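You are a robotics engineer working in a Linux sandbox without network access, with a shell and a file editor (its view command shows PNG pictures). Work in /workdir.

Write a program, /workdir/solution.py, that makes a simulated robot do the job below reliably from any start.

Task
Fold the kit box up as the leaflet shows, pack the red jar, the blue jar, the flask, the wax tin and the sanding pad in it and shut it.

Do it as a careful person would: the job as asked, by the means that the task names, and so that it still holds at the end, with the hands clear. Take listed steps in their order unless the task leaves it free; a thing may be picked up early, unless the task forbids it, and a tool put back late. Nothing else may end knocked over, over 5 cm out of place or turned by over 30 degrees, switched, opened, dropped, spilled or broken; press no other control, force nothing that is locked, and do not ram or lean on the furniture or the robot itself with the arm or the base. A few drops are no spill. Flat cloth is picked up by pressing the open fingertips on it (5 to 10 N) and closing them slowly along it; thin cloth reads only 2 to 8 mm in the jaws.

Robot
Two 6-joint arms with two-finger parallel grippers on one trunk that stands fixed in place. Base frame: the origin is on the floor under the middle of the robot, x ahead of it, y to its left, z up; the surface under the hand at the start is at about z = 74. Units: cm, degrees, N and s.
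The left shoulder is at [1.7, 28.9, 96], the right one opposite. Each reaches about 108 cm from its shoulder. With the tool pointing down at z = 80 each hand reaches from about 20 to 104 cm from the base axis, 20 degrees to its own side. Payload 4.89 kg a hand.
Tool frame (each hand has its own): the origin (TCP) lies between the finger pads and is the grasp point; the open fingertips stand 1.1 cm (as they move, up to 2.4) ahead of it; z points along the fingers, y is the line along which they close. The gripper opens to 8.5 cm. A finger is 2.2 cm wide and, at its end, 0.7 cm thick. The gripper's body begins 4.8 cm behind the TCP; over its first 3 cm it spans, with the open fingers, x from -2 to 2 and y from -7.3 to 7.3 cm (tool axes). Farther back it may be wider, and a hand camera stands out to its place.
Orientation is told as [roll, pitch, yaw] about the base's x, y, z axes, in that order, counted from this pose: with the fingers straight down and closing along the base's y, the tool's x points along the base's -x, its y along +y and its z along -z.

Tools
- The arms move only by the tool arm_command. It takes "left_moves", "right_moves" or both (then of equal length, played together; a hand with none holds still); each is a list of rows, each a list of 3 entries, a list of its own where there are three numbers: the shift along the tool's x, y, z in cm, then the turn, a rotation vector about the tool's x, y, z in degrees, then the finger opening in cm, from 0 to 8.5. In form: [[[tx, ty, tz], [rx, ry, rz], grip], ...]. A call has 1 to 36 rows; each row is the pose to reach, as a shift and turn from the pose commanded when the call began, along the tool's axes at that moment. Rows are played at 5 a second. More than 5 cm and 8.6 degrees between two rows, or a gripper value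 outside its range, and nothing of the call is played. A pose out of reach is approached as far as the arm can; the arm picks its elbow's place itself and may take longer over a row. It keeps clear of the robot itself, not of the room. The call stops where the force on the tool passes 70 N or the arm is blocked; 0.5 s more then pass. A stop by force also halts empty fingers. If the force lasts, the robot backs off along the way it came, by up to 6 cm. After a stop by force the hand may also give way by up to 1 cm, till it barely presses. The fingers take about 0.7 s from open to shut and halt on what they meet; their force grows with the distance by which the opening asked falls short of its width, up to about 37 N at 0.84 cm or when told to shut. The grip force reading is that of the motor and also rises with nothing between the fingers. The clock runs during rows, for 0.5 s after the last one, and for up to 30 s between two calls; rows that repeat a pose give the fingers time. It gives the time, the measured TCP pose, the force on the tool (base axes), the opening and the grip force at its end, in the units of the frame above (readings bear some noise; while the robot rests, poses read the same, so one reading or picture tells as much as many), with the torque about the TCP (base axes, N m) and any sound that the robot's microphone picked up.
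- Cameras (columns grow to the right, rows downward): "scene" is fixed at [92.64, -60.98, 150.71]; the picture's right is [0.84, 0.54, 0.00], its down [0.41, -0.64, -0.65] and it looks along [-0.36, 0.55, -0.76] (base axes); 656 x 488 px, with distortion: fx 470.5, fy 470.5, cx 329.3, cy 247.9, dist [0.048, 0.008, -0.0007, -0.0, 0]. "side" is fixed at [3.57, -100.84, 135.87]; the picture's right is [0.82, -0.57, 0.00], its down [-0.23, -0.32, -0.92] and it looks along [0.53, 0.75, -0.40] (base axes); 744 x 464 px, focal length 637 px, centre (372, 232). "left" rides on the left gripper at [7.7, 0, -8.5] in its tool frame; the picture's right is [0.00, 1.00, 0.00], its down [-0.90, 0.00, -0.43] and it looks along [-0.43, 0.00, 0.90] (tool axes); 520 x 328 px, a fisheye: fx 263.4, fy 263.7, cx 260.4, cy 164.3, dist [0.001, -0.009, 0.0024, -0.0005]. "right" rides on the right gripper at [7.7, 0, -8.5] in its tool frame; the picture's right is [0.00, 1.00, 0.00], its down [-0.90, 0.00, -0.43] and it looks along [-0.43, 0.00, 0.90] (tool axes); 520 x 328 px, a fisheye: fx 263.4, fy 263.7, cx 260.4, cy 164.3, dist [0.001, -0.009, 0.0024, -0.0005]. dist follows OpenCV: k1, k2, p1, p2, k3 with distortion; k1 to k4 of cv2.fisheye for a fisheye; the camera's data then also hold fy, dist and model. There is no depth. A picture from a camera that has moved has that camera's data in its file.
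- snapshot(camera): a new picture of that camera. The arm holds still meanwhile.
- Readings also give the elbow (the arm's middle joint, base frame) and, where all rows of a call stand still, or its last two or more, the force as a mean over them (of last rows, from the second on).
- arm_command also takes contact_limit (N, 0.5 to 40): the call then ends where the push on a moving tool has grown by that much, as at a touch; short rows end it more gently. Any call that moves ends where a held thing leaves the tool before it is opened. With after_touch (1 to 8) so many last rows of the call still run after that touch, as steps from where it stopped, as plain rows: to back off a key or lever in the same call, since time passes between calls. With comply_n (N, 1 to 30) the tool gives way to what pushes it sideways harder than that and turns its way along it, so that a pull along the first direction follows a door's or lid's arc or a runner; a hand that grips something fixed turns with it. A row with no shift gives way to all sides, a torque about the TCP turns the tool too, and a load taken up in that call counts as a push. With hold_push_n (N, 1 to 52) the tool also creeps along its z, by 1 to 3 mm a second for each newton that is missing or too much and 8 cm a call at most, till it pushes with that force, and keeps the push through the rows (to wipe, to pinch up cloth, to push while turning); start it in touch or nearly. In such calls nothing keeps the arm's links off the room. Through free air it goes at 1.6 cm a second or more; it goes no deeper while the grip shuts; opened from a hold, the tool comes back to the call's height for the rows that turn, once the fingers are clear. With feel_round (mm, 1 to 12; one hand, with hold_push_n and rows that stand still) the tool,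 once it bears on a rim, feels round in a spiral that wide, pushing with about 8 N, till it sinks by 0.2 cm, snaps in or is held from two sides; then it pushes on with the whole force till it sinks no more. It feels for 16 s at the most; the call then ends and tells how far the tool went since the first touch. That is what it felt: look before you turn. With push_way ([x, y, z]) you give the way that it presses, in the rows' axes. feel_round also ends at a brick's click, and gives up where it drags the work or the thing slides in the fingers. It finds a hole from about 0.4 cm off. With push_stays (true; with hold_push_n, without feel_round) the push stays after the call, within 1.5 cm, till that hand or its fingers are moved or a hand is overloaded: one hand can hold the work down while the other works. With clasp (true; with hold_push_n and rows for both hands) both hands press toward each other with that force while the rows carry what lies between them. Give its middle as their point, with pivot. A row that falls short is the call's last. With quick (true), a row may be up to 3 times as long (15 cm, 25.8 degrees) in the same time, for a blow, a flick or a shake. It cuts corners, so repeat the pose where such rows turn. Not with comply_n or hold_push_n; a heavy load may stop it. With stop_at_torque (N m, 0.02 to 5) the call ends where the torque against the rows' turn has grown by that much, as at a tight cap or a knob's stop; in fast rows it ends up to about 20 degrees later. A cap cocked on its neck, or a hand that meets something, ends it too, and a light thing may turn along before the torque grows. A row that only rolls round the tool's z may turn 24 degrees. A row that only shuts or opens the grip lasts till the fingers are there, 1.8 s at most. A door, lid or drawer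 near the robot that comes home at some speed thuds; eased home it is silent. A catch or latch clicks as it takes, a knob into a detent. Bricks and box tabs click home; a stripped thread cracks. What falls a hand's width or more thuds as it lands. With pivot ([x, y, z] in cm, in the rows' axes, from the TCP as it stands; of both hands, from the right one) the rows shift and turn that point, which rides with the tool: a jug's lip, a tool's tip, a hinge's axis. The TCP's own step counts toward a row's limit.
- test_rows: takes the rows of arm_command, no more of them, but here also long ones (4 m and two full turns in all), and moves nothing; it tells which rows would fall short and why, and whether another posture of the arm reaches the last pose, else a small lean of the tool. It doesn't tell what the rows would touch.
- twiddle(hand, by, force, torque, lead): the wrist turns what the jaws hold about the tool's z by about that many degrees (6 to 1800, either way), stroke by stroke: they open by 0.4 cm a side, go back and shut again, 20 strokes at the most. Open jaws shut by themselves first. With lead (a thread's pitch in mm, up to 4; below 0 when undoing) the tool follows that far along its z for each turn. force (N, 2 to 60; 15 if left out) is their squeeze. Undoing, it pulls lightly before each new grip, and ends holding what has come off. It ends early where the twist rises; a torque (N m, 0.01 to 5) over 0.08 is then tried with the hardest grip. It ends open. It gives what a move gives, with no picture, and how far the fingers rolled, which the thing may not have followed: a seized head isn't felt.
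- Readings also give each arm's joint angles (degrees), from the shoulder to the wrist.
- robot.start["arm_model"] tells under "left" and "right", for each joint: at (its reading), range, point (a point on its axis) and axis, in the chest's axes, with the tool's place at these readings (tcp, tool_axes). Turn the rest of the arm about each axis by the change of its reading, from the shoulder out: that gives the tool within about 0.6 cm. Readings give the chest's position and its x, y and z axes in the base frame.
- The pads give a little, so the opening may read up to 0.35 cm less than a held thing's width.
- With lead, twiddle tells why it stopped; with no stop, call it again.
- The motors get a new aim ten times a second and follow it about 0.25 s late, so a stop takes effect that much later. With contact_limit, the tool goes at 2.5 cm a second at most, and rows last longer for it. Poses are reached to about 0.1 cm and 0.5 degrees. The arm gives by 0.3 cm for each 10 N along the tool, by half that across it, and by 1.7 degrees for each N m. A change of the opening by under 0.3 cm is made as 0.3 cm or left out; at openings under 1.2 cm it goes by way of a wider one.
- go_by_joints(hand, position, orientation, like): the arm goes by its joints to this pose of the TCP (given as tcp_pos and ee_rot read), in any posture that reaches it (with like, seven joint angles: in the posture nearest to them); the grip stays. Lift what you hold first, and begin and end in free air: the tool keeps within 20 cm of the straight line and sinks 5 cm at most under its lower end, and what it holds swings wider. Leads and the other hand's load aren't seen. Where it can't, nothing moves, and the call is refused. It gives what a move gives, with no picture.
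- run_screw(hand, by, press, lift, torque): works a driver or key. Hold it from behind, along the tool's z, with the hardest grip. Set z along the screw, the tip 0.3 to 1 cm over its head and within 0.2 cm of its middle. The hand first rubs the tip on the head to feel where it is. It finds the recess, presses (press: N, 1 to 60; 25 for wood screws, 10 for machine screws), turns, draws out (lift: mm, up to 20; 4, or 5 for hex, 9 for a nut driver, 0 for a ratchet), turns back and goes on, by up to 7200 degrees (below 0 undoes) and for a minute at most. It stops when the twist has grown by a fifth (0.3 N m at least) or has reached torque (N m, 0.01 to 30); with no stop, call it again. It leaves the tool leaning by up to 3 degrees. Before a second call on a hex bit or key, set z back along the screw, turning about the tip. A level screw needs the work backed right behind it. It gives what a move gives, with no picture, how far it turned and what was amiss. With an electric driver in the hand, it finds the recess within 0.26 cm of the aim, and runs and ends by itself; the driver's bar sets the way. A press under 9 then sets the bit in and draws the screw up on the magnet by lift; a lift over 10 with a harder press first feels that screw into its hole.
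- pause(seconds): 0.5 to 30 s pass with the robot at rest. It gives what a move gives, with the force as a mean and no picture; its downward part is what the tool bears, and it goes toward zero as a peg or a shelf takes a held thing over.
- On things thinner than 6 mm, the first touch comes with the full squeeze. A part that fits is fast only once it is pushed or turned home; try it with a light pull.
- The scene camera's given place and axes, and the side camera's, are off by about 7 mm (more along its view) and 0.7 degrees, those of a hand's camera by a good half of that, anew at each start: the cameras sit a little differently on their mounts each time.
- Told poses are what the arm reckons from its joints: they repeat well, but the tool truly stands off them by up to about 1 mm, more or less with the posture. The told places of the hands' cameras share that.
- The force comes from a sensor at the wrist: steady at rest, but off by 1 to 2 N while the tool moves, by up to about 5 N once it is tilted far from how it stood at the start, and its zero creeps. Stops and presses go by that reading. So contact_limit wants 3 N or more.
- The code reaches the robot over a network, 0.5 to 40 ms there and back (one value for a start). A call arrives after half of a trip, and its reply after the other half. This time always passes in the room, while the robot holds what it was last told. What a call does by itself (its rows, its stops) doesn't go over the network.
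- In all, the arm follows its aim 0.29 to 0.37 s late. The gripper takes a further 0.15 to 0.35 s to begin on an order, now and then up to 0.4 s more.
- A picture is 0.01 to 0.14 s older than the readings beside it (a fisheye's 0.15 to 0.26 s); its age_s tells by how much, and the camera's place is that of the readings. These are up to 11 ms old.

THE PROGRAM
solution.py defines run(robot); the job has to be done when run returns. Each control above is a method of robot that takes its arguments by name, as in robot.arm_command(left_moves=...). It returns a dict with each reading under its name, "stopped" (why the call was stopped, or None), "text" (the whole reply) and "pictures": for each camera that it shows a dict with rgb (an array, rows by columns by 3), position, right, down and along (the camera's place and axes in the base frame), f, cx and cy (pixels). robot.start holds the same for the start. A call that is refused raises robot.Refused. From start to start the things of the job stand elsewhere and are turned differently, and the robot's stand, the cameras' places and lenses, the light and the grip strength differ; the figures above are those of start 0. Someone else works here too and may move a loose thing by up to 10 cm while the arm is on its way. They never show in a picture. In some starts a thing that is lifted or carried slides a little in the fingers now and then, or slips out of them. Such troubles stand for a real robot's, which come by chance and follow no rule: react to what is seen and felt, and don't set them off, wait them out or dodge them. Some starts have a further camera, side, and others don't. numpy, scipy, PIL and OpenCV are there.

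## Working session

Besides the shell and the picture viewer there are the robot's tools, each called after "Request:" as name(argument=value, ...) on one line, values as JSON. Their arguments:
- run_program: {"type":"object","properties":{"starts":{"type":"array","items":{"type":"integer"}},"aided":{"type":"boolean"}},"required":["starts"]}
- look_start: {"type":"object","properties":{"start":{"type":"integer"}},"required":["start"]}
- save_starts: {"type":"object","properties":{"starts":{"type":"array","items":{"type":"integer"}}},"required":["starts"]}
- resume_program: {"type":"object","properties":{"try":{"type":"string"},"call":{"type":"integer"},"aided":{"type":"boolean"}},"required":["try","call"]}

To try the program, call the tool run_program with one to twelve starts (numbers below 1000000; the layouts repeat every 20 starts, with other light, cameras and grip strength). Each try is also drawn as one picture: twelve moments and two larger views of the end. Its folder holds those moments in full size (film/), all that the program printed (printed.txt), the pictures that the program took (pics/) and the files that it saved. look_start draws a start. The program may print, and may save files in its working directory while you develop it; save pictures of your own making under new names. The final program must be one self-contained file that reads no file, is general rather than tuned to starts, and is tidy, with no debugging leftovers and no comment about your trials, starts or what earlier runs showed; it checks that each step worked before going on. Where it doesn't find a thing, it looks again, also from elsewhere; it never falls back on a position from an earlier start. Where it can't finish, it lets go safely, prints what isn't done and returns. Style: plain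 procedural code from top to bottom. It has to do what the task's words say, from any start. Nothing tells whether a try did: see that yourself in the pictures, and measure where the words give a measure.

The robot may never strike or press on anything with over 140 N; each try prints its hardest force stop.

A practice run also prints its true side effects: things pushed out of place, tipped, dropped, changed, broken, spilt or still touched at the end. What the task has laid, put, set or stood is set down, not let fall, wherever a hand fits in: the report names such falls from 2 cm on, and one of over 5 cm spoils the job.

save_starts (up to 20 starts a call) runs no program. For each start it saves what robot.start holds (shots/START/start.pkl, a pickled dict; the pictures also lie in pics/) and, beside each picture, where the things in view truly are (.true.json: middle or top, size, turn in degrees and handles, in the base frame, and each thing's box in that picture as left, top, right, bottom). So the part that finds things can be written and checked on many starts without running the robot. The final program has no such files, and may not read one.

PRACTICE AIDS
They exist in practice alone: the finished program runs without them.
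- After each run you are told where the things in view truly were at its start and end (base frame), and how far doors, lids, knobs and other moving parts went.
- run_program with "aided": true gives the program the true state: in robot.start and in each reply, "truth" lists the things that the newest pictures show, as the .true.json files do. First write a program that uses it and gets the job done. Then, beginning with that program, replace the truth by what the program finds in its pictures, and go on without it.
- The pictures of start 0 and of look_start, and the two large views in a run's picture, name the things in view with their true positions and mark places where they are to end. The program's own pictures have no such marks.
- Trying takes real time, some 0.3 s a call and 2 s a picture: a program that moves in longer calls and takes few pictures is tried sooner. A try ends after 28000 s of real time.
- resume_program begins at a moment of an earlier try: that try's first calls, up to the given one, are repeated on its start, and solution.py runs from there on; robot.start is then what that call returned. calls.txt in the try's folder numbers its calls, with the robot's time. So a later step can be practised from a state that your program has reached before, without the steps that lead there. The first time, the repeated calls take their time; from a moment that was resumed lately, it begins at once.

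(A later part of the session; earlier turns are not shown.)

```bash
cd /workdir; cat src/1_motion.py src/2_box_sight.py
```

```text
"""Folds the kit box, packs five things in it and shuts it.

Lengths are in cm and angles in degrees. The box frame has its origin under the middle of the base, y toward
the lid and z up. The program works with the lid on the robot's left; where the blank lies the other way round,
all readings and commands are mirrored, so that LID_HAND is always the hand on the lid's side.
"""
import re

import cv2
import numpy as np
from scipy import ndimage
from scipy.spatial.transform import Rotation

X, Y, Z = np.eye(3)
DOWN = np.diag([-1.0, 1.0, -1.0])
TABLE = 74.0
LID_HAND, FRONT_HAND = HANDS = 'left', 'right'
SIDE = {LID_HAND: 1, FRONT_HAND: -1}
OPEN = 8.5
REACH = 90.0
STIFFNESS = 23.0
S = {}


class Trouble(Exception):
    """A step did not go as it should."""


# ---------------------------------------------------------------- geometry

def sin(degrees):
    return np.sin(np.radians(degrees))


def cos(degrees):
    return np.cos(np.radians(degrees))


def wrap(degrees, period=360):
    return (degrees + period / 2) % period - period / 2


def turn(axis, degrees):
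    return Rotation.from_rotvec(np.radians(degrees) * np.asarray(axis, float)).as_matrix()


def placed(points, pose):
    """Flat points (n, 2) in the room, for one pose (x, y, yaw) or for many."""
    pose = np.asarray(pose, float)[..., None, :]
    c, s = cos(pose[..., 2]), sin(pose[..., 2])
    x, y = points[..., 0], points[..., 1]
    return np.stack([c * x - s * y, s * x + c * y], -1) + pose[..., :2]


def seen_from(points, pose):
    """The reverse of placed."""
    pose = np.asarray(pose, float)
    return placed(points - pose[..., None, :2], pose * [0, 0, -1])


def in_room(points, box=None):
    x, y, yaw = S['box'] if box is None else box
    return np.asarray(points, float) @ turn(Z, yaw).T + [x, y, TABLE]


def in_box(points):
    return (np.asarray(points, float) - in_room([0, 0, 0])) @ turn(Z, S['box'][2])


def box_way(direction):
    return turn(Z, S['box'][2]) @ np.asarray(direction, float)


def posture(yaw, lean=0.0, toward=Y):
    """Tool axes: fingers down and turned by yaw, then the hand leant toward a side."""
    return turn(np.cross(Z, toward), lean) @ turn(Z, yaw) @ DOWN


def tip_length(gap):
    return float(np.interp(gap, [0, 2, 3, 4, 5, 6, 7, 8.5], [2.4, 2.38, 2.32, 2.22, 2.07, 1.87, 1.62, 1.1]))


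def at(point, axes, gap=0.0):
    """The hand pose (TCP, axes, opening) that has the middle of the fingertips at a point of the room."""
    return np.asarray(point, float) - axes[:, 2] * tip_length(gap), axes, gap


def at_box(point, axes, gap=0.0):
    return at(in_room(point), turn(Z, S['box'][2]) @ axes, gap)


def shifted(pose, by):
    return pose[0] + by, pose[1], pose[2]


def with_gap(pose, gap):
    """The same fingertip place with another opening."""
    return at(pose[0] + pose[1][:, 2] * tip_length(pose[2]), pose[1], gap)


def stretch(hand, wrist):
    """How far the wrist (..., 3) is from the arm's root."""
    return np.linalg.norm(wrist - [6, 42 * SIDE[hand], 96], axis=-1)


def wrist_of(pose):
    return pose[0] - 24.2 * pose[1][:, 2]


# ---------------------------------------------------------------- readings and moves

def real(hand):
    return hand if S['flip'][1] > 0 else HANDS[1 - HANDS.index(hand)]


def reading(hand, name):
    return S['reply'][real(hand) + '_' + name]


def force(hand):
    return np.array(reading(hand, 'ft_force')) * S['flip']


def measured(hand):
    axes = Rotation.from_euler('xyz', reading(hand, 'ee_rot'), degrees=True).as_matrix() @ DOWN
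    return np.array(reading(hand, 'tcp_pos')) * S['flip'], axes * np.outer(S['flip'], S['flip'])


def tip_of(hand):
    place, axes = measured(hand)
    return place + axes[:, 2] * tip_length(reading(hand, 'finger_gap'))


def take_poses():
    for hand in HANDS:
        S[hand] = (*measured(hand), float(np.clip(reading(hand, 'finger_gap'), 0, OPEN)))


def note(reply):
    S['reply'] = reply
    S['clicks'] += sum(line.count('click') for line in reply['text'].split('\n') if line.startswith('heard'))


def rest(seconds):
    note(S['robot'].pause(seconds=seconds))


def lean_and_yaw(hand, axes):
    """Tool axes as a lean (rotation vector) and a yaw that is counted within the wrist's range."""
    across = np.cross(Z, -axes[:, 2])
    size = np.linalg.norm(across)
    lean = across / max(size, 1e-9) * np.arctan2(size, -axes[2, 2])
    flat = Rotation.from_rotvec(-lean).as_matrix() @ axes @ DOWN
    middle = -40 * SIDE[hand]
    return lean, wrap(np.degrees(np.arctan2(flat[1, 0], flat[0, 0])) - middle) + middle


def between(hand, a, b, share):
    (lean_a, yaw_a), (lean_b, yaw_b) = lean_and_yaw(hand, a[1]), lean_and_yaw(hand, b[1])
    axes = Rotation.from_rotvec(lean_a + (lean_b - lean_a) * share).as_matrix() @ posture(yaw_a + (yaw_b - yaw_a) * share)
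    return a[0] + (b[0] - a[0]) * share, axes, a[2] + (b[2] - a[2]) * share


def rows_needed(hand, a, b, cm, deg):
    (lean_a, yaw_a), (lean_b, yaw_b) = lean_and_yaw(hand, a[1]), lean_and_yaw(hand, b[1])
    angle = np.degrees(np.linalg.norm(lean_b - lean_a)) + abs(yaw_b - yaw_a)
    return max(1, int(np.ceil(max(np.linalg.norm(b[0] - a[0]) / cm, angle / deg) - 1e-6)))


def cut_into_rows(paths, cm, deg):
    rows = {hand: [S[hand]] for hand in paths}
    for i in range(max(len(path) for path in paths.values())):
        legs = {hand: (rows[hand][-1], path[min(i, len(path) - 1)]) for hand, path in paths.items()}
        count = max(rows_needed(hand, *leg, cm, deg) for hand, leg in legs.items())
        for hand, leg in legs.items():
            rows[hand] += [between(hand, *leg, (j + 1) / count) for j in range(count)]
    return {hand: path[1:] for hand, path in rows.items()}


def play(rows, options):
    """One arm_command; afterwards S[hand] is the pose from which the next rows count."""
    flip, call = S['flip'], dict(options)
    for hand, path in rows.items():
        place, axes, _ = S[hand]
        call[real(hand) + '_moves'] = [
            [(axes.T @ (p - place) * flip).tolist(),
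             (np.degrees(Rotation.from_matrix(axes.T @ a).as_rotvec()) * flip * flip[1]).tolist(),
             float(np.clip(gap, 0, OPEN))] for p, a, gap in path]
        if 'hold_push_n' in options:
            call['push_way'] = (axes.T @ -Z * flip).tolist()
    try:
        note(S['robot'].arm_command(**call))
    except S['robot'].Refused as refusal:
        raise Trouble(f'a move was refused: {refusal}')
    stopped = S['reply']['stopped']
    for hand, path in rows.items():
        S[hand] = path[-1]
        place, axes = measured(hand)
        astray = np.linalg.norm(place - S[hand][0]) > 0.13 or np.linalg.norm(axes - S[hand][1]) > 0.025
        free = np.linalg.norm(force(hand)) < 3.5
        if stopped or 'hold_push_n' in options or (free and astray):
            gap = float(np.clip(reading(hand, 'finger_gap'), 0, OPEN)) if stopped and hand not in S['held'] else S[hand][2]
            S[hand] = place - (0 if free else 0.03) * force(hand), axes, gap
    return stopped


def move(paths, cm=4.5, deg=8.3, **options):
    """Takes each hand through its poses. Tells whether a touch, or the loss of a held thing, ended the move."""
    paths = {hand: path if isinstance(path, list) else [path] for hand, path in paths.items()}
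    for _ in range(30):
        rows = cut_into_rows(paths, cm, deg)
        stopped = play({hand: path[:36] for hand, path in rows.items()}, options)
        done = 36
        if stopped and 'left the tool' in stopped:
            if any(hand in S['held'] for hand in paths):
                return True
            row = re.search(r'row (\d+)', stopped)
            done = int(row.group(1)) - 1 if row else 0
        elif stopped and 'contact_limit' in options and 'changed' in stopped:
            return True
        elif stopped:
            raise Trouble('the arm met something: ' + stopped)
        paths = {hand: path[done:] for hand, path in rows.items()}
        if not any(paths.values()):
            return False
    raise Trouble('a move did not come to its end')


def lower(hand, pose, height):
    """Goes above a pose, then down to it, feeling for anything in the way."""
    move({hand: shifted(pose, Z * height)})
    if move({hand: pose}, cm=1.0, contact_limit=12):
        move({hand: shifted(pose, Z * height)})
        raise Trouble('something is in the way of the fingers')


def press(hand, newtons, aside=np.zeros(3)):
    """Presses down and goes on doing so till the hand is moved."""
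    move({hand: [shifted(S[hand], aside)] * 7}, hold_push_n=newtons, push_stays=True)
    trace('press', hand)
    if force(hand)[2] < 0.5 * newtons:
        raise Trouble('the fingers found nothing to press on')


def let_off(hand, away):
    """Ends a press straight upward, so that the card is not dragged along, and then goes away."""
    move({hand: [shifted(S[hand], 1.1 * Z)] * 3 + [shifted(S[hand], box_way(away))]})


def lift(hand, height):
    """Raises the fingertips to at least this height over the table."""
    rise = TABLE + height - tip_of(hand)[2]
    if rise > 0:
        move({hand: shifted(S[hand], Z * (rise + 0.03 * max(force(hand)[2], 0)))})


# ---------------------------------------------------------------- the box as a model

HALF = 0.15
NEAR, FAR = -1, 1
END = {NEAR: 'near ', FAR: 'far '}


def strip(y0, half0, y1, half1):
    return [(-half0, y0), (half0, y0), (half1, y1), (-half1, y1)]


def box_model():
    """Hinges as name: (parent, point, way out), and convex pieces of card as (name, corners), all lying flat."""
    hinges = {'front wall': ('base', -8.16 * Y, -Y), 'wall top': ('front wall', -13.68 * Y, -Y),
              'inner wall': ('wall top', -14.35 * Y, -Y), 'back wall': ('base', 8.16 * Y, Y),
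              'lid': ('back wall', 13.65 * Y, Y), 'flap': ('lid', 28.96 * Y, Y)}
    pieces = [('base', strip(-8.16, 9.65, 8.16, 9.65)), ('front wall', strip(-8.16, 9.75, -13.68, 9.75)),
              ('wall top', strip(-13.68, 9.45, -14.35, 9.45)), ('inner wall', strip(-14.35, 9.38, -19.55, 9.12)),
              ('back wall', strip(8.16, 9.75, 13.65, 9.75)), ('lid', strip(13.65, 9.22, 28.96, 9.22)),
              ('flap', strip(28.96, 8.7, 33.58, 7.6))]
    ear = np.array([(10, 7.82), (15, 7.82), (15, 11.8), (14, 13.77), (10, 13.77)])
    wing = np.array([(9.22, 14.3), (10.3, 14.45), (11.6, 15.55), (12.8, 17.25), (13.88, 19.4), (13.88, 26.4), (9.22, 28.35)])
    for sx, end in END.items():
        hinges[end + 'side'] = 'base', 9.65 * sx * X, sx * X
        hinges[end + 'front ear'] = end + 'side', -7.82 * Y, -Y
        hinges[end + 'back ear'] = end + 'side', 7.82 * Y, Y
        hinges[end + 'wing'] = 'lid', 9.22 * sx * X, sx * X
        pieces += [(end + 'side', np.array([(9.65, -7.82), (15.2, -7.82), (15.2, 7.82), (9.65, 7.82)]) * [sx, 1]),
                   (end + 'front ear', ear * [sx, -1]), (end + 'back ear', ear * [sx, 1]), (end + 'wing', wing * [sx, 1]),
                   ('inner wall', np.add(strip(-19.55, 1.65, -19.87, 1.65), [5.35 * sx, 0]))]
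    return hinges, [(name, np.array(corners, float)) for name, corners in pieces]


def piece_sides(corners):
    """For each side of a convex piece: its start, its run and its outward normal."""
    runs = np.roll(corners, -1, 0) - corners
    normals = runs[:, ::-1] * [1, -1] / np.linalg.norm(runs, axis=1)[:, None]
    return corners, runs, normals * np.sign(((corners - corners.mean(0)) * normals).sum(1))[:, None]


def beyond_piece(corners, points):
    """About how far flat points lie outside a piece; below 0 inside it."""
    starts, _, normals = piece_sides(corners)
    return (points @ normals.T - (starts * normals).sum(1)).max(-1)


def model_tables():
    """Each piece as a slab of planes, points along the edges of its faces, and points spread over it."""
    slabs, edges, spread = [], [], []
    grid = np.stack(np.meshgrid(np.arange(-16, 16, 0.5), np.arange(-20, 34, 0.5)), -1).reshape(-1, 2) + 0.1
    for name, corners in PIECES:
        index = PANELS.index(name)
        starts, runs, normals = piece_sides(corners)
        joined = np.min([beyond_piece(other, starts + runs / 2 + 0.05 * normals) for _, other in PIECES], 0) < 0
        slabs.append((index, np.vstack([np.c_[normals, 0 * joined], Z, -Z]),
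                      np.r_[(starts * normals).sum(1), 2 * HALF, 0], np.r_[joined, True, True]))
        for start, run in zip(starts, runs):
            length = np.linalg.norm(run)
            for s in np.arange(0.5, length - 0.4, 0.7):
                edges += [(index, *(start + run * s / length), z, *(run / length), 0) for z in (0, 2 * HALF)]
        spread += [(index, *point, HALF) for point in grid[beyond_piece(corners, grid) < 0]]
    return slabs, np.array(edges), np.array(spread)


HINGES, PIECES = box_model()
PANELS = ['base', *HINGES]
SLABS, EDGES, SPREAD = model_tables()


def panel_frames(box, folds):
    """For each panel the rotation and the shift that take its flat coordinates to the room."""
    frames = {'base': (turn(Z, box[2]), np.array([box[0], box[1], TABLE]))}
    for name, (parent, point, out) in HINGES.items():
        axes, shift = frames[parent]
        fold, pivot = turn(np.cross(out, Z), folds[name]), point + HALF * Z
        frames[name] = axes @ fold, axes @ (pivot - fold @ pivot) + shift
    axes, shifts = (np.array(part) for part in zip(*frames.values()))
    lying_axes, lying_shift = frames[S['lies on']]
    rock = axes[0] @ lying_axes.T
    return rock @ axes, (shifts - lying_shift) @ rock.T + shifts[0]


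def on_panels(frames, table, along=0.0):
    """Rows of EDGES or SPREAD as points of the room."""
    index = table[:, 0].astype(int)
    points = table[:, 1:4] + (along * table[:, 4:7] if along else 0)
    return np.einsum('nij,nj->ni', frames[0][index], points) + frames[1][index]


def shows_white(frames, eye, rays):
    """Whether each ray meets a white face of the card first, not a brown cut edge or the table."""
    nearest, white = np.full(len(rays), np.inf), np.zeros(len(rays), bool)
    for index, normals, offsets, is_white in SLABS:
        planes = normals @ frames[0][index].T
        rate = rays @ planes.T + 1e-12
        distance = (offsets - planes @ (eye - frames[1][index])) / rate
        entries = np.where(rate < 0, distance, -np.inf)
        entry = entries.max(1)
        hit = (entry < np.where(rate > 0, distance, np.inf).min(1)) & (entry > 0) & (entry < nearest)
        nearest[hit], white[hit] = entry[hit], is_white[entries.argmax(1)[hit]]
    return white


# ---------------------------------------------------------------- pictures

def camera_of(picture, mount=None):
    """Place and axes of a picture's camera, corrected for the way it truly sits on its mount."""
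    mount = S['mount'][picture['camera']] if mount is None else mount
    axes = np.array([picture['right'], picture['down'], picture['along']]) * S['flip']
    return picture['position'] * S['flip'] + mount[:3] @ axes, turn(mount[3:], 1) @ axes


def fisheye(picture, angle):
    return angle * (1 + sum(k * angle ** (2 * i + 2) for i, k in enumerate(picture['dist'][:4])))


def project(picture, points, mount=None):
    eye, axes = camera_of(picture, mount)
    local = (points - eye) @ axes.T
    radius = np.maximum(np.hypot(local[..., 0], local[..., 1]), 1e-9)
    scale = fisheye(picture, np.minimum(np.arctan2(radius, local[..., 2]), 1.5)) / radius
    return local[..., :2] * scale[..., None] * [picture['f'], picture['fy']] + [picture['cx'], picture['cy']]


def unproject(picture, pixel, height):
    """The point at this height over the table that a pixel shows."""
    eye, axes = camera_of(picture)
    flat = (pixel - np.array([picture['cx'], picture['cy']])) / [picture['f'], picture['fy']]
    radius, angles = max(np.linalg.norm(flat), 1e-9), np.linspace(0, 1.5, 300)
    angle = np.interp(radius, fisheye(picture, angles), angles)
    ray = np.r_[flat / radius * np.sin(angle), np.cos(angle)] @ axes
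    return eye + ray * (TABLE + height - eye[2]) / min(ray[2], -0.05)


def sample(image, pixels):
    """The image between its pixels; not a number outside it."""
    return ndimage.map_coordinates(image, [pixels[..., 1], pixels[..., 0]], order=1, cval=np.nan)


def hue(rgb):
    """Warmth (red over blue) and greenness, both free of brightness."""
    red, green, blue = np.moveaxis(np.log(rgb + 4.0), -1, 0)
    return red - blue, green - (red + blue) / 2


def wood_colour(picture):
    """The bench's colour in a view from high up: the warmer part of what lies at its level under the hands."""
    grid = np.stack(np.meshgrid(np.arange(45, 85), np.arange(-50, 50), [TABLE]), -1).reshape(-1, 3)
    rgb = np.stack([sample(picture['smooth'][..., i], project(picture, grid)) for i in range(3)], -1)
    rgb = rgb[np.nan_to_num(rgb[:, 1]) > 0.6 * np.nanmedian(rgb[:, 1])]
    warmth = hue(rgb)[0]
    return np.median(rgb[(warmth > np.percentile(warmth, 65)) & (warmth < np.percentile(warmth, 95))], 0)


def develop(picture):
    """Adds maps of brightness, of hue against white, of bare wood, and one that rises on white card."""
    rgb = picture['rgb'].astype(np.float32)
    picture['smooth'] = cv2.GaussianBlur(rgb, (0, 0), 1.2)
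    if picture['camera'] not in S['wood']:
        S['wood'][picture['camera']] = wood_colour(picture)
    wood = S['wood'][picture['camera']]
    grey = picture['smooth'].mean(2)
    level = np.percentile(grey, 70)
    warmth, green = np.array(hue(picture['smooth'])) - (np.array(hue(wood)) - [0.21, 0.01])[:, None, None]
    black = ndimage.binary_opening(grey < 0.28 * level, np.ones((5, 5)))
    card = cv2.GaussianBlur(rgb[..., 2] / wood[2] - 0.9 * rgb[..., 0] / wood[0], (0, 0), 0.8) * wood.mean() / (0.35 * level)
    picture.update(grey=grey / level, warmth=warmth, green=green, black=ndimage.binary_dilation(black, iterations=4))
    picture['card'] = np.where(picture['black'], np.nan, card)
    picture['woody'] = 1.0 * ((np.abs(warmth - 0.25) < 0.13) & (np.abs(green - 0.01) < 0.045) & (grey > 0.3 * level))
    return picture


def photograph(*hands):
    rest(0.6)
    return [develop(dict(S['robot'].snapshot(camera=real(hand))['pictures'][real(hand)], camera=real(hand))) for hand in hands]


# ---------------------------------------------------------------- fitting the model to pictures

def visible_edges(picture, frames, edges):
    """The edge points that should show white on one side only, their pixels, and the way to the other side."""
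    eye, _ = camera_of(picture)
    points, ahead = on_panels(frames, edges), on_panels(frames, edges, 0.1)
    across = np.cross(points - eye, ahead - points)
    across *= 0.1 / np.maximum(np.linalg.norm(across, axis=1), 1e-9)[:, None]
    white = shows_white(frames, eye, np.vstack([points + across, points - across]) - eye).reshape(2, -1)
    pixels = project(picture, points)
    run = project(picture, ahead) - pixels
    normals = run[:, ::-1] * [1, -1] / np.maximum(np.linalg.norm(run, axis=1), 1e-9)[:, None]
    outward = np.sign(((project(picture, points + across) - pixels) * normals).sum(1)) * np.where(white[0], -1, 1)
    keep = (white[0] != white[1]) & (np.linalg.norm(run, axis=1) > 0.15) & np.isfinite(sample(picture['card'], pixels))
    return edges[keep], pixels[keep], (normals * outward[:, None])[keep]


def steps_across(picture, pixels, normals, radius):
    """Offsets along each normal, and how much the card map drops at each of them."""
    offsets = np.arange(-radius - 1.5, radius + 1.6, 0.5)
    line = pixels[:, None] + offsets[:, None] * normals[:, None]
    level = sum(sample(picture['card'], line + s * (normals[:, ::-1] * [1, -1])[:, None]) for s in (-2, 0, 2)) / 3
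    return offsets[3:-3], np.nan_to_num(level[:, :-6] - level[:, 6:])


def match_edges(picture, frames, radius):
    """The model's edge points for which an edge is found nearby, where that is, and how many were looked for."""
    edges, pixels, normals = visible_edges(picture, frames, EDGES)
    offsets, drop = steps_across(picture, pixels, normals, radius)
    best = (drop * np.exp(-0.5 * (offsets / (1.3 * radius)) ** 2)).argmax(1).clip(1, len(offsets) - 2)
    before, peak, after = (drop[np.arange(len(drop)), best + k] for k in (-1, 0, 1))
    fine = 0.5 * (before - after) / np.minimum(before - 2 * peak + after, -1e-6)
    good = (peak > 0.1) & (np.abs(fine) < 1.5)
    found = pixels + (offsets[best] + 0.5 * fine)[:, None] * normals
    return edges[good], found[good], normals[good], len(edges)


def is_loose(name):
    """Whether a fold's angle may have changed: it has been creased, and the locked front wall does not hold it."""
    return abs(S['fold'][name]) > 2 and name not in S['locked']


def fit_box(pictures, radii=(10, 6, 3, 3), calibrate=False):
    """Refines the box's place and folds, or else its place and the cameras' mounts. Gives the share of edges that fit."""
    def unpack(values):
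        if calibrate:
            return values[:3], S['fold'], dict(zip(HANDS, values[3:].reshape(2, 6)))
        return values[:3], dict(zip(HINGES, values[3:])), S['mount']

    def misses(values):
        box, folds, mounts = unpack(values)
        frames = panel_frames(box, folds)
        return np.concatenate([((project(picture, on_panels(frames, edges), mounts[picture['camera']]) - found) * normals).sum(1)
                               for picture, (edges, found, normals, _) in zip(pictures, matches)])

    if calibrate:
        values = np.r_[S['box'], S['mount']['left'], S['mount']['right']]
        expected, spread = np.r_[S['box'], np.zeros(12)], np.r_[3, 3, 6, np.full(12, 0.4)]
    else:
        values = np.r_[S['box'], [S['fold'][name] for name in HINGES]]
        expected, spread = values.copy(), np.r_[1, 1, 2, [3.0 if is_loose(name) else 0.01 for name in HINGES]]
    for radius in radii:
        matches = [match_edges(picture, panel_frames(S['box'], S['fold']), radius) for picture in pictures]
        miss = misses(values)
        slope = np.stack([(misses(values + 0.01 * step) - miss) / 0.01 for step in np.eye(len(values))], 1)
        change = np.zeros(len(values))
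        for scale in np.geomspace(radius / 2, max(0.6, radius / 6), 6):
            weighted = slope.T / (1 + ((miss + slope @ change) / scale) ** 2)
            change = np.linalg.solve(weighted @ slope + np.diag(spread ** -2.0), (expected - values) / spread ** 2 - weighted @ miss)
        values = values + change
        S['box'], S['fold'], S['mount'] = unpack(values)
    return (np.abs(misses(values)) < 1.5).sum() / max(60, sum(match[3] for match in matches))


def edge_evidence(picture, frames, panels):
    """How well the edges of these panels agree with the picture."""
    _, pixels, normals = visible_edges(picture, frames, EDGES[np.isin(EDGES[:, 0], panels)])
    return (np.clip(steps_across(picture, pixels, normals, 1.5)[1].max(1) / 0.2, 0, 1) - 0.4).sum()


def find_fold(pictures, name):
    """Tries all angles for one fold: the edges and the white area of the panels that it moves should fit."""
    angles = np.arange(-50 if 'ear' in name else 0, 112, 2.0) + 0.01
    trials = [panel_frames(S['box'], {**S['fold'], name: angle}) for angle in angles]
    panels = np.flatnonzero(np.abs(trials[0][0] - trials[-1][0]).max((1, 2)) > 0.1)
    swept = np.vstack([on_panels(frames, SPREAD[np.isin(SPREAD[:, 0], panels)]) for frames in trials[::3]])
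    scores = np.zeros(len(angles))
    for picture in pictures:
        eye = camera_of(picture)[0]
        points = swept[np.unique(np.int32(project(picture, swept) / 2.5), axis=0, return_index=True)[1]]
        points = points[::max(1, len(points) // 1200)]
        pixels = project(picture, points)
        white = np.nan_to_num(np.clip((0.12 - sample(picture['warmth'], pixels)) / 0.07, -1, 1) * (1 - sample(1.0 * picture['black'], pixels)))
        scores += [edge_evidence(picture, frames, panels) + 0.25 * white @ shows_white(frames, eye, points - eye) for frames in trials]
    S['fold'] = {**S['fold'], name: angles[np.argmax(ndimage.gaussian_filter1d(scores, 0.7, mode='nearest'))]}
```

```bash
cd /workdir; cat src/5_fold.py
```

```text
# ---------------------------------------------------------------- keeping track of the box

def search_box(pictures):
    """Looks for the box, folded as it is, up to 12 cm from where it was: card where it stands and wood round it."""
    card = on_panels(panel_frames(S['box'], S['fold']), SPREAD)
    steps = np.meshgrid(np.arange(-12, 12.1, 1.0), np.arange(-12, 12.1, 1.0), np.arange(-24, 25, 4.0))
    poses = S['box'] + np.reshape(steps, (3, -1)).T
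    score = np.zeros(len(poses))
    for picture in pictures:
        eye = camera_of(picture)[0]
        hidden = np.zeros(MAP.shape[:2], bool)
        hidden[cells(eye + (card - eye) * ((eye[2] - TABLE) / np.maximum(eye[2] - card[:, 2:], 1)))] = True
        away = ndimage.distance_transform_edt(~ndimage.binary_closing(hidden, np.ones((4, 4)))) * CELL
        ring = MAP[(away > 0.6) & (away < 2.6)][::7]
        for points, sign in ((card[::19], -1), (np.c_[ring, np.full(len(ring), TABLE)], 1)):
            flat = placed(seen_from(points[:, :2], S['box']), poses)
            wood = sample(picture['woody'], project(picture, np.dstack([flat, np.broadcast_to(points[:, 2], flat.shape[:2])])))
            score += sign * np.nan_to_num(wood, nan=0.4).mean(1)
    fits, folds = [], S['fold']
    guesses = [(pose, S['lies on']) for pose in [S['box'], *poses[np.argsort(-score)[:3]]]]
    if folds['back wall'] > 15 and folds['lid'] < 30:
        guesses += [(S['box'], panel) for panel in ('base', 'back wall') if panel != S['lies on']]
    for S['box'], S['lies on'] in guesses:
        S['fold'] = folds
        fits.append((fit_box(pictures), S['box'], S['fold'], S['lies on']))
    _, S['box'], S['fold'], S['lies on'] = max(fits, key=lambda fit: fit[0])


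def measure(pictures, names):
    """Takes the box's place, and the angles of these folds, from pictures."""
    before = {key: S[key] for key in ('box', 'fold', 'lies on')}
    if fit_box(pictures) < 0.6:
        S.update(before)
        search_box(pictures)
    for name in names:
        find_fold(pictures, name)
    if fit_box(pictures, (5, 3, 3)) < 0.35:
        S.update(before)
        raise Trouble('the box is not to be seen where it was')


def look(places, *names):
    """Takes each given hand above the box, at its own y, and measures the box from there."""
    move({hand: [shifted(S[hand], Z * max(0, TABLE + 20 - tip_of(hand)[2])), overview(hand, y)] for hand, y in places.items()})
    pictures = photograph(*places)
    measure(pictures, names)
    return pictures


def pin(hand, newtons):
    """Pins the card to the bench. The arm's give drags sideways at first, which a second push takes out."""
    press(hand, newtons)
    press(hand, newtons, force(hand) * [1, 1, 0] / STIFFNESS)


def hold_down(hand, y, axes, newtons):
    move({hand: at_box([0, y, 12], axes)})
    lower(hand, at_box([0, y, 1.3], axes), 7)
    pin(hand, newtons)


def check_hold(hand, y):
    if np.linalg.norm(in_box(tip_of(hand))[:2] - [0, y]) > 1.5:
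        raise Trouble('the box has moved')


# ---------------------------------------------------------------- raising a flat panel

def pad_poses(hinge, out, yaw, gap, lean=6):
    """Poses of the open hand by the place of its outer pad's tip: how far out from a hinge, and how high."""
    axes = posture(yaw, lean, out)
    outward = axes[:, 1] * np.sign(axes[:, 1] @ out)
    return lambda reach, height: at_box(hinge + out * reach + Z * height - outward * gap / 2, axes, gap)


def edge_point(length, angle, preload, overlap=1.25):
    """Where the pad's tip goes for a fold's angle: it lifts the edge by friction at first, later it pushes on the face."""
    out, up = np.array([cos(angle), sin(angle)]), np.array([sin(angle), -cos(angle)])
    if angle > 90:
        return (length - overlap) * out + HALF * up + [0, HALF]
    inward = np.interp(angle, [30, 50, 80], [preload, 0.7 * preload, 0])
    below = np.interp(angle, [0, 50, 85], [0.1, 0.1, overlap])
    return length * out + HALF * up + [-inward, HALF - below]


def catch_edge(hand, pose, out, length, newtons):
    """Sets the pad on the bench beside a panel and pushes on its edge. Gives how far out of place the edge is, and the hand's give."""
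    move({hand: pose(length + 0.9, 9)})
    free = force(hand)
    lower(hand, pose(length + 0.9, 0.6), 2.5)
    move({hand: pose(length + 0.8, -0.1)}, cm=0.5)
    zero, reach = force(hand), length - newtons / STIFFNESS
    while reach > length - 1.8:
        move({hand: pose(reach, -0.1)}, cm=0.5)
        push = (force(hand) - zero) @ box_way(out)
        if push > 0.8 * newtons:
            return reach + push / STIFFNESS - length, push / STIFFNESS, free
        reach -= (newtons - push) / 20
    return 0.0, 0.6, free


def lift_edge(hand, name, hinge, length, yaw, gap):
    """Breaks a fresh crease: the pad lifts the edge with a steady push toward the hinge. Gives where the hinge truly is, and the preload."""
    out = HINGES[name][2]
    offset, preload, free = catch_edge(hand, pad_poses(hinge, out, yaw, gap), out, length, 15)
    for angle in (6, 14, 22, 30):
        move({hand: pad_poses(hinge + out * offset, out, yaw, gap)(*edge_point(length, angle, preload))}, cm=0.4)
        push = (force(hand) - free) @ box_way(out * cos(angle) + Z * sin(angle))
        trace(f'{name} {angle} {push:.1f} {preload:.2f} {offset:.2f}')
        preload = min(1.3, preload + max(0, 14 - push) / STIFFNESS * (push > 2))
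    return hinge + out * (offset - max(0, preload - 0.7)), min(preload, 0.7)


def crease(hand, name, hinge, length, yaw, final, seconds, gap=5.0, overlap=1.25):
    """Folds a panel up to this angle, holds it there a while and lets it spring back."""
    out, start = HINGES[name][2], S['fold'][name]
    drawn = pad_poses(hinge, out, yaw, gap)
    if start < 38:
        start, (true_hinge, preload) = 30, lift_edge(hand, name, hinge, length, yaw, gap)
    else:
        start, true_hinge, preload = start - 20, hinge, 0.7
        outside = drawn(*edge_point(length, start, -0.4, overlap))
        move({hand: shifted(outside, 7 * Z)})
        lower(hand, outside, 3.5)
    pose = pad_poses(true_hinge, out, yaw, gap)
    arc = np.linspace(start, final, int((final - start) * length / 30) + 2)[1:]
    move({hand: [pose(*edge_point(length, angle, preload, overlap)) for angle in arc]})
    rest(seconds)
    back = [drawn(*edge_point(length, angle, 0, overlap) + [0.3, 0.2]) for angle in np.linspace(final, 0.5 * final, 8)[1:]]
    move({hand: back + [shifted(back[-1], 4 * Z)]})
    S['fold'][name] = 0.55 * final


def repeat_till_folded(name, wanted, action, places, enough=None):
    """Works on a fold till it stays at the wanted angle; after three tries a smaller one may do."""
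    for _ in range(3):
        if S['fold'][name] >= wanted:
            return
        action()
        look(places, name)
    if S['fold'][name] < (enough or wanted):
        raise Trouble(f'the {name} does not stay folded')


# ---------------------------------------------------------------- the sides and their ears

def finger_reach(direction, axes):
    """How far the shut fingers stand out from their middle in a direction."""
    along = np.abs(direction @ axes)
    return max(1.1 * along[0] + 0.7 * along[1], 0.7 * along[0] + 1.2 * along[1])


def fold_side(sx):
    crease(LID_HAND, END[sx] + 'side', 9.65 * sx * X + 3.5 * Y, 5.55, -90, 160, 5)
    S['fold'][END[sx] + 'front ear'] = S['fold'][END[sx] + 'back ear'] = -26


def fold_ear(hand, sx, sy, axes):
    """Sweeps an upright ear round its hinge with the shut fingers, well past the right angle."""
    hinge, out, inward = np.array([9.7 * sx, 7.82 * sy, 2.0]), Y * sy, -X * sx

    def pose(angle, height=0.0):
        face, along = out * sin(angle) - inward * cos(angle), out * cos(angle) + inward * sin(angle)
        return at_box(hinge + 3.9 * along + face * (HALF + finger_reach(face, axes)) + Z * height, axes)

    move({hand: pose(-52, 7)})
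    lower(hand, pose(-52), 4.5)
    move({hand: [pose(angle) for angle in np.linspace(-35, 154, 17)]})
    rest(4)
    move({hand: [pose(angle) for angle in np.linspace(154, 65, 6)[1:]] + [pose(65, 7)]})
    S['fold'][END[sx] + ('back ear' if sy > 0 else 'front ear')] = 86


def square_side(sx):
    """Pushes a side upright again, so that its ears lie level."""
    def pose(x, z):
        return at_box([sx * (x + 1.1), -3.5, z], posture(0))

    move({FRONT_HAND: pose(12.2, 9)})
    lower(FRONT_HAND, pose(12.2, 3.5), 3)
    move({FRONT_HAND: [pose(9.4, 3.5)] * 8 + [pose(12.2, 3.5), pose(12.2, 9)]}, cm=1.0)
    move({FRONT_HAND: at_box([0, -12, 12], posture(0))})
    S['fold'][END[sx] + 'side'] = 89


def raise_sides():
    """Both sides go up and the back ears are turned in, while the front hand holds the base."""
    hold_down(FRONT_HAND, -3, posture(0, 28, -Y), 43)
    view = {LID_HAND: 10}
    look(view)
    check_hold(FRONT_HAND, -3)
    for sx, end in END.items():
        if S['fold'][end + 'back ear'] < 20:
            repeat_till_folded(end + 'side', 83, lambda: fold_side(sx), view, 77)
    for sx, end in END.items():
        repeat_till_folded(end + 'back ear', 70, lambda: fold_ear(LID_HAND, sx, 1, posture(-90)), view)


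# ---------------------------------------------------------------- the double front wall

LOCKED = {'front wall': 90, 'wall top': 93, 'inner wall': 86, **{end + part: 90 for end in END.values() for part in ('side', 'front ear')}}


def break_top_crease():
    """Curls the inner wall up by its edge, which leaves room for a finger under it. Tells whether the edge stayed on the pad."""
    pose = pad_poses(-8.16 * Y, -Y, 0, 5.0)
    offset, preload, free = catch_edge(FRONT_HAND, pose, -Y, 11.35, 11)
    pose = pad_poses(-(8.16 + offset) * Y, -Y, 0, 5.0)
    path = []
    for wall, top, inner in ((1, 3, 3), (2, 7, 7), (3, 14, 13), (3, 26, 13), (3, 38, 12)):
        bend = 5.52 * np.array([cos(wall), sin(wall)]) + 0.67 * np.array([cos(wall + top), sin(wall + top)])
        path.append(pose(*bend + edge_point(5.15, wall + top + inner, preload)))
    move({FRONT_HAND: path}, cm=0.5)
    rest(2)
    held = np.linalg.norm(force(FRONT_HAND) - free) > 3
    trace(f'top crease {force(FRONT_HAND) - free} {offset:.2f}')
    move({FRONT_HAND: [pose(10.3, 3.2), pose(12.5, 2.5)]}, cm=0.7)
    return held


def raise_front():
    """Slides a finger under the inner wall and lifts the front wall upright with it."""
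    for _ in range(2):
        if break_top_crease():
            break
    S['fold'].update({'wall top': 15, 'inner wall': 3})
    pose = pad_poses(-8.16 * Y, -Y, 0, 6.5, 40)
    move({FRONT_HAND: pose(13, 2.5)})
    move({FRONT_HAND: pose(12.6, 0.62)}, cm=1.0)
    if move({FRONT_HAND: pose(7.2, 0.62)}, cm=0.5, contact_limit=22):
        move({FRONT_HAND: pose(13, 1.0)}, cm=1.0)
        return
    move({FRONT_HAND: [pose(*np.interp(angle, [5, 25, 55, 92], [7.0, 6.2, 5.2, 4.8]) * np.array([cos(angle), sin(angle)]) + HALF)
                       for angle in np.linspace(10, 92, 16)]})
    rest(3)
    move({FRONT_HAND: [pose(3.5, 3.4), pose(9, 3.4), pose(14, 6)]}, cm=1.0)
    S['fold']['front wall'] = 42


def roll_pose(wall, angle):
    """The open hand with one finger behind the front wall and the other on the inner wall, rolled by this angle."""
    def point(wall, angle):
        top = min(angle, 90)
        bend = np.array([0, 0.67 * sin(top), 5.52 + 0.67 * cos(top)])
        contact = bend + 3 * np.array([0, sin(angle), cos(angle)]) + HALF * np.array([0, -cos(angle), sin(angle)])
        return turn(X, 90 - wall) @ contact + [0, -8.16, HALF]

    lean = np.interp(angle, [70, 90, 180], [40, 25, 0])
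    axes = posture(0, lean, -Y)
    gap = (point(90, max(angle, 70))[1] + 8.31) / cos(lean)
    return at_box(point(wall, angle) - axes[:, 1] * gap / 2, axes, gap)


def astride_front(gap, height, outside=0.0, lean=0.0):
    """The hand over the front wall, with its outer pad on that wall."""
    return at_box([0, -8.31 - outside + max(gap, 1.0) / 2, height], posture(0, lean, -Y), gap)


def roll_front():
    """Pushes the front wall against the ears and rolls the inner wall down over them."""
    start = shifted(roll_pose(min(S['fold']['front wall'], 60) - 2, 10), box_way(-4 * Y))
    move({FRONT_HAND: [shifted(start, box_way([0, -3, 6])), start]})
    move({FRONT_HAND: [roll_pose(wall, angle) for wall, angle in ((50, 20), (55, 45), (65, 65), (78, 70), (90, 70))]}, cm=0.6)
    move({FRONT_HAND: [roll_pose(90, angle) for angle in (80, 90, 105, 120, 135, 150)]}, cm=0.3, deg=2)
    move({FRONT_HAND: astride_front(2.9, 1.1)}, cm=0.3, deg=2)


def pinch_walls():
    """Pinches the two walls together low down. The hand rolls outward meanwhile, so that the inner pad helps the tabs over the base."""
    move({FRONT_HAND: astride_front(2.9, 1.1, lean=-6)}, deg=3)
    for gap, lean in ((2.4, -5), (2.0, -3), (1.6, -1), (1.0, 1), (0, 3)):
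        move({FRONT_HAND: [astride_front(gap, 1.0, lean=lean)] * 2})
    for _ in range(5):
        move({FRONT_HAND: [astride_front(0, 0.9)] * 2})
        width = reading(FRONT_HAND, 'finger_gap')
        trace('pinched', FRONT_HAND)
        if not 1.1 < width < 3.2:
            break
        move({FRONT_HAND: [astride_front(0, 0.9, lean=lean) for lean in (-7, 5, 5, 5)]}, deg=2)
    move({FRONT_HAND: [(*S[FRONT_HAND][:2], max(4.0, width + 0.6))] * 3})
    lift(FRONT_HAND, 11)
    return width < 2.0


def press_tabs():
    """Presses on the double wall's top till both tabs have clicked into the base."""
    for x in (0, -5.3, 5.3):
        above = at_box([x, -7.6, 9], posture(0))
        move({FRONT_HAND: [above] * 3})
        if move({FRONT_HAND: shifted(above, -2.5 * Z)}, cm=1.0, contact_limit=8):
            return
        for newtons in (8, 28):
            move({FRONT_HAND: [S[FRONT_HAND]] * 7}, hold_push_n=newtons)
            trace(f'press {x} {newtons}', FRONT_HAND)
        move({FRONT_HAND: above}, cm=1.5)
        if S['clicks'] >= 2:
            return


def build_front():
    """The front ears are turned in and the front wall is rolled over them and locked, while the other hand holds the base."""
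    hold_down(LID_HAND, 4, posture(0, 28, Y), 43)
    view = {FRONT_HAND: -10}
    look(view)
    check_hold(LID_HAND, 4)
    if S['fold']['front wall'] < 25:
        for sx, end in END.items():
            repeat_till_folded(end + 'front ear', 70, lambda: fold_ear(FRONT_HAND, sx, -1, posture(0)), view)
    for _ in range(4):
        if S['fold']['front wall'] < 80:
            for sx in END:
                square_side(sx)
            look(view, 'near side', 'far side')
            repeat_till_folded('front wall', 25, raise_front, view)
            roll_front()
        else:
            lower(FRONT_HAND, astride_front(5.5, 1.6, 0.8), 8)
            move({FRONT_HAND: [astride_front(3.8, 1.4), astride_front(2.9, 1.1)]}, cm=0.3)
        if pinch_walls():
            S['fold'].update({'front wall': 89.5, 'wall top': 90, 'inner wall': 87})
            press_tabs()
        look(view, 'front wall')
        if S['fold']['front wall'] < 80:
            S['fold'].update({'wall top': 55, 'inner wall': 30})
        elif S['clicks'] >= 2:
            S['locked'] = LOCKED
            S['fold'].update(LOCKED)
            return
    raise Trouble('the tabs of the front wall do not click home')


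# ---------------------------------------------------------------- the back wall and the lid

BACK_HINGE, LID_REACH = 8.16 * Y, 25.42


def polar(radius, angle):
    return radius * np.array([cos(angle), sin(angle)])


def lid_slope():
    """The angle at which the lid's end stands over the back wall's foot."""
    return S['fold']['back wall'] + 0.78 * S['fold']['lid']


def curl_lid():
    """Lifts the flat lid by its end with a light push. It stays a little bent, which leaves room for a finger under it."""
    offset, preload, _ = catch_edge(LID_HAND, pad_poses(BACK_HINGE, Y, 0, 5.0), Y, LID_REACH, 9)
    pose = pad_poses(BACK_HINGE + offset * Y, Y, 0, 5.0)

    def curled(angle, inward):
        return pose(*polar(5.49, 0.08 * angle) + polar(15.31, angle) + polar(4.62, 1.2 * angle) - polar(inward, 0.8 * angle))

    move({LID_HAND: [curled(angle, preload) for angle in np.linspace(2, 46, 18)]}, cm=1.0)
    rest(3)
    move({LID_HAND: [curled(angle, 0) for angle in (40, 32, 24)] + [curled(22, -1.5), curled(32, -2.5)]}, cm=1.0)
    S['fold']['lid'] = 15


def swing_lid_up():
    """Lifts the lid's end on one finger, pinches it and swings it up, drawn taut so that it bends at the back wall's foot."""
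    def pose(angle, gap, overlap, pull=0.0):
        lean = np.interp(angle, [12, 22, 99], [45, 56, 0])
        return pad_poses(BACK_HINGE, Y, 0, gap, lean)(*polar(LID_REACH + pull, angle) - polar(overlap, 90 - lean))

    start = lid_slope() - 3
    pinch = max(22, start + 6)
    move({LID_HAND: [shifted(pose(start, 6, 1.6, 2.2), 9 * Z), pose(start, 6, 1.6, 2.2)]}, cm=2.5)
    rise = [pose(*values) for values in np.linspace([start, 6, 1.6], [pinch, 1.5, 2.8], 9)]
    move({LID_HAND: rise + [pose(pinch, 0, 2.8)] * 6}, cm=1.0, deg=3)
    move({LID_HAND: [pose(angle, 0, 2.8, 0.8) for angle in np.linspace(pinch, 99, 24)]})
    rest(2)
    move({LID_HAND: [pose(angle, 0, 2.8, 0.7) for angle in np.linspace(95, 38, 14)]})
    move({LID_HAND: [pose(38, gap, 2.2) for gap in (0, 1, 2, 3, 4, 5)] + [pose(33, 5, 2.2), pose(33, 5, 2.2, 4)]}, cm=1.5)
    S['fold'].update({'back wall': 31, 'lid': 10})


def raise_back():
    """The back wall is creased up, with the lid on it, while the front hand holds the base."""
    hold_down(FRONT_HAND, 3.2, posture(0, 25, -Y), 43)
    view = {LID_HAND: 24}
    look(view)
    check_hold(FRONT_HAND, 3.2)
    if lid_slope() < 8:
        repeat_till_folded('lid', 11, curl_lid, view, 8)
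    repeat_till_folded('back wall', 21, swing_lid_up, view)
    let_off(FRONT_HAND, 10 * Z)


def rock_onto_lid():
    """Tilts the whole box back till its lid lies on the bench, and pins it there."""
    start = lid_slope() + 18 if S['lies on'] == 'base' else 40
    path = [at_box([0, *polar(7.7, angle) + [8.16, 0.3]], posture(90, 18, -Y)) for angle in np.linspace(start, 8, 8)]
    move({FRONT_HAND: [shifted(path[0], 14 * Z), path[0]]}, cm=2.5)
    if move({FRONT_HAND: path}, cm=0.5, contact_limit=12):
        raise Trouble('the lid does not go down')
    S['lies on'] = 'lid'
    pin(FRONT_HAND, 43)


def rock_onto_base():
    """Takes the pinned lid over by its flap and swings it up, so that the box settles gently on its base."""
    def pose(angle, gap, out=1.6):
        axes = posture(0, min(angle + S['fold']['flap'] - 82, 15), -Y)
        return at_box(np.array([0, *polar(21, angle)]) + [0, 8.16, HALF] - out * axes[:, 2], axes, gap)

    move({LID_HAND: pose(0, 3.5, 8)})
    if move({LID_HAND: pose(0, 3.5)}, cm=1.0, contact_limit=10):
        raise Trouble('the fingers did not get round the flap')
    move({LID_HAND: [pose(0, 0)] * 3})
    let_off(FRONT_HAND, [0, 0.5, 21])
    move({FRONT_HAND: overview(FRONT_HAND, -14)})
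    end = lid_slope()
    move({LID_HAND: [pose(angle, 0) for angle in np.linspace(0, end, 12)[1:]]}, cm=1.0)
    move({LID_HAND: [pose(end, 5)] * 3 + [pose(end, 5, 7)]})
    S['lies on'] = 'base'


def fold_lid_edges():
    """The wings are folded square. The flap gets a weaker crease, so that it will bear on the front wall and keep the lid shut."""
    rock_onto_lid()
    view = {LID_HAND: 28}
    look(view, 'back wall')
    check_hold(FRONT_HAND, 15.8)
    for sx, end in END.items():
        repeat_till_folded(end + 'wing', 84, lambda: crease(LID_HAND, end + 'wing', 9.22 * sx * X + 24 * Y, 4.65, -90, 168, 4,
                                                            overlap=1.9), view)
    repeat_till_folded('flap', 40, lambda: crease(LID_HAND, 'flap', 28.96 * Y, 4.6, 0, 110, 1, gap=4.0), view)
    rock_onto_base()
    look({LID_HAND: 24, FRONT_HAND: -14}, 'back wall')
    if S['lies on'] != 'base':
        raise Trouble('the box does not stand on its base')
```

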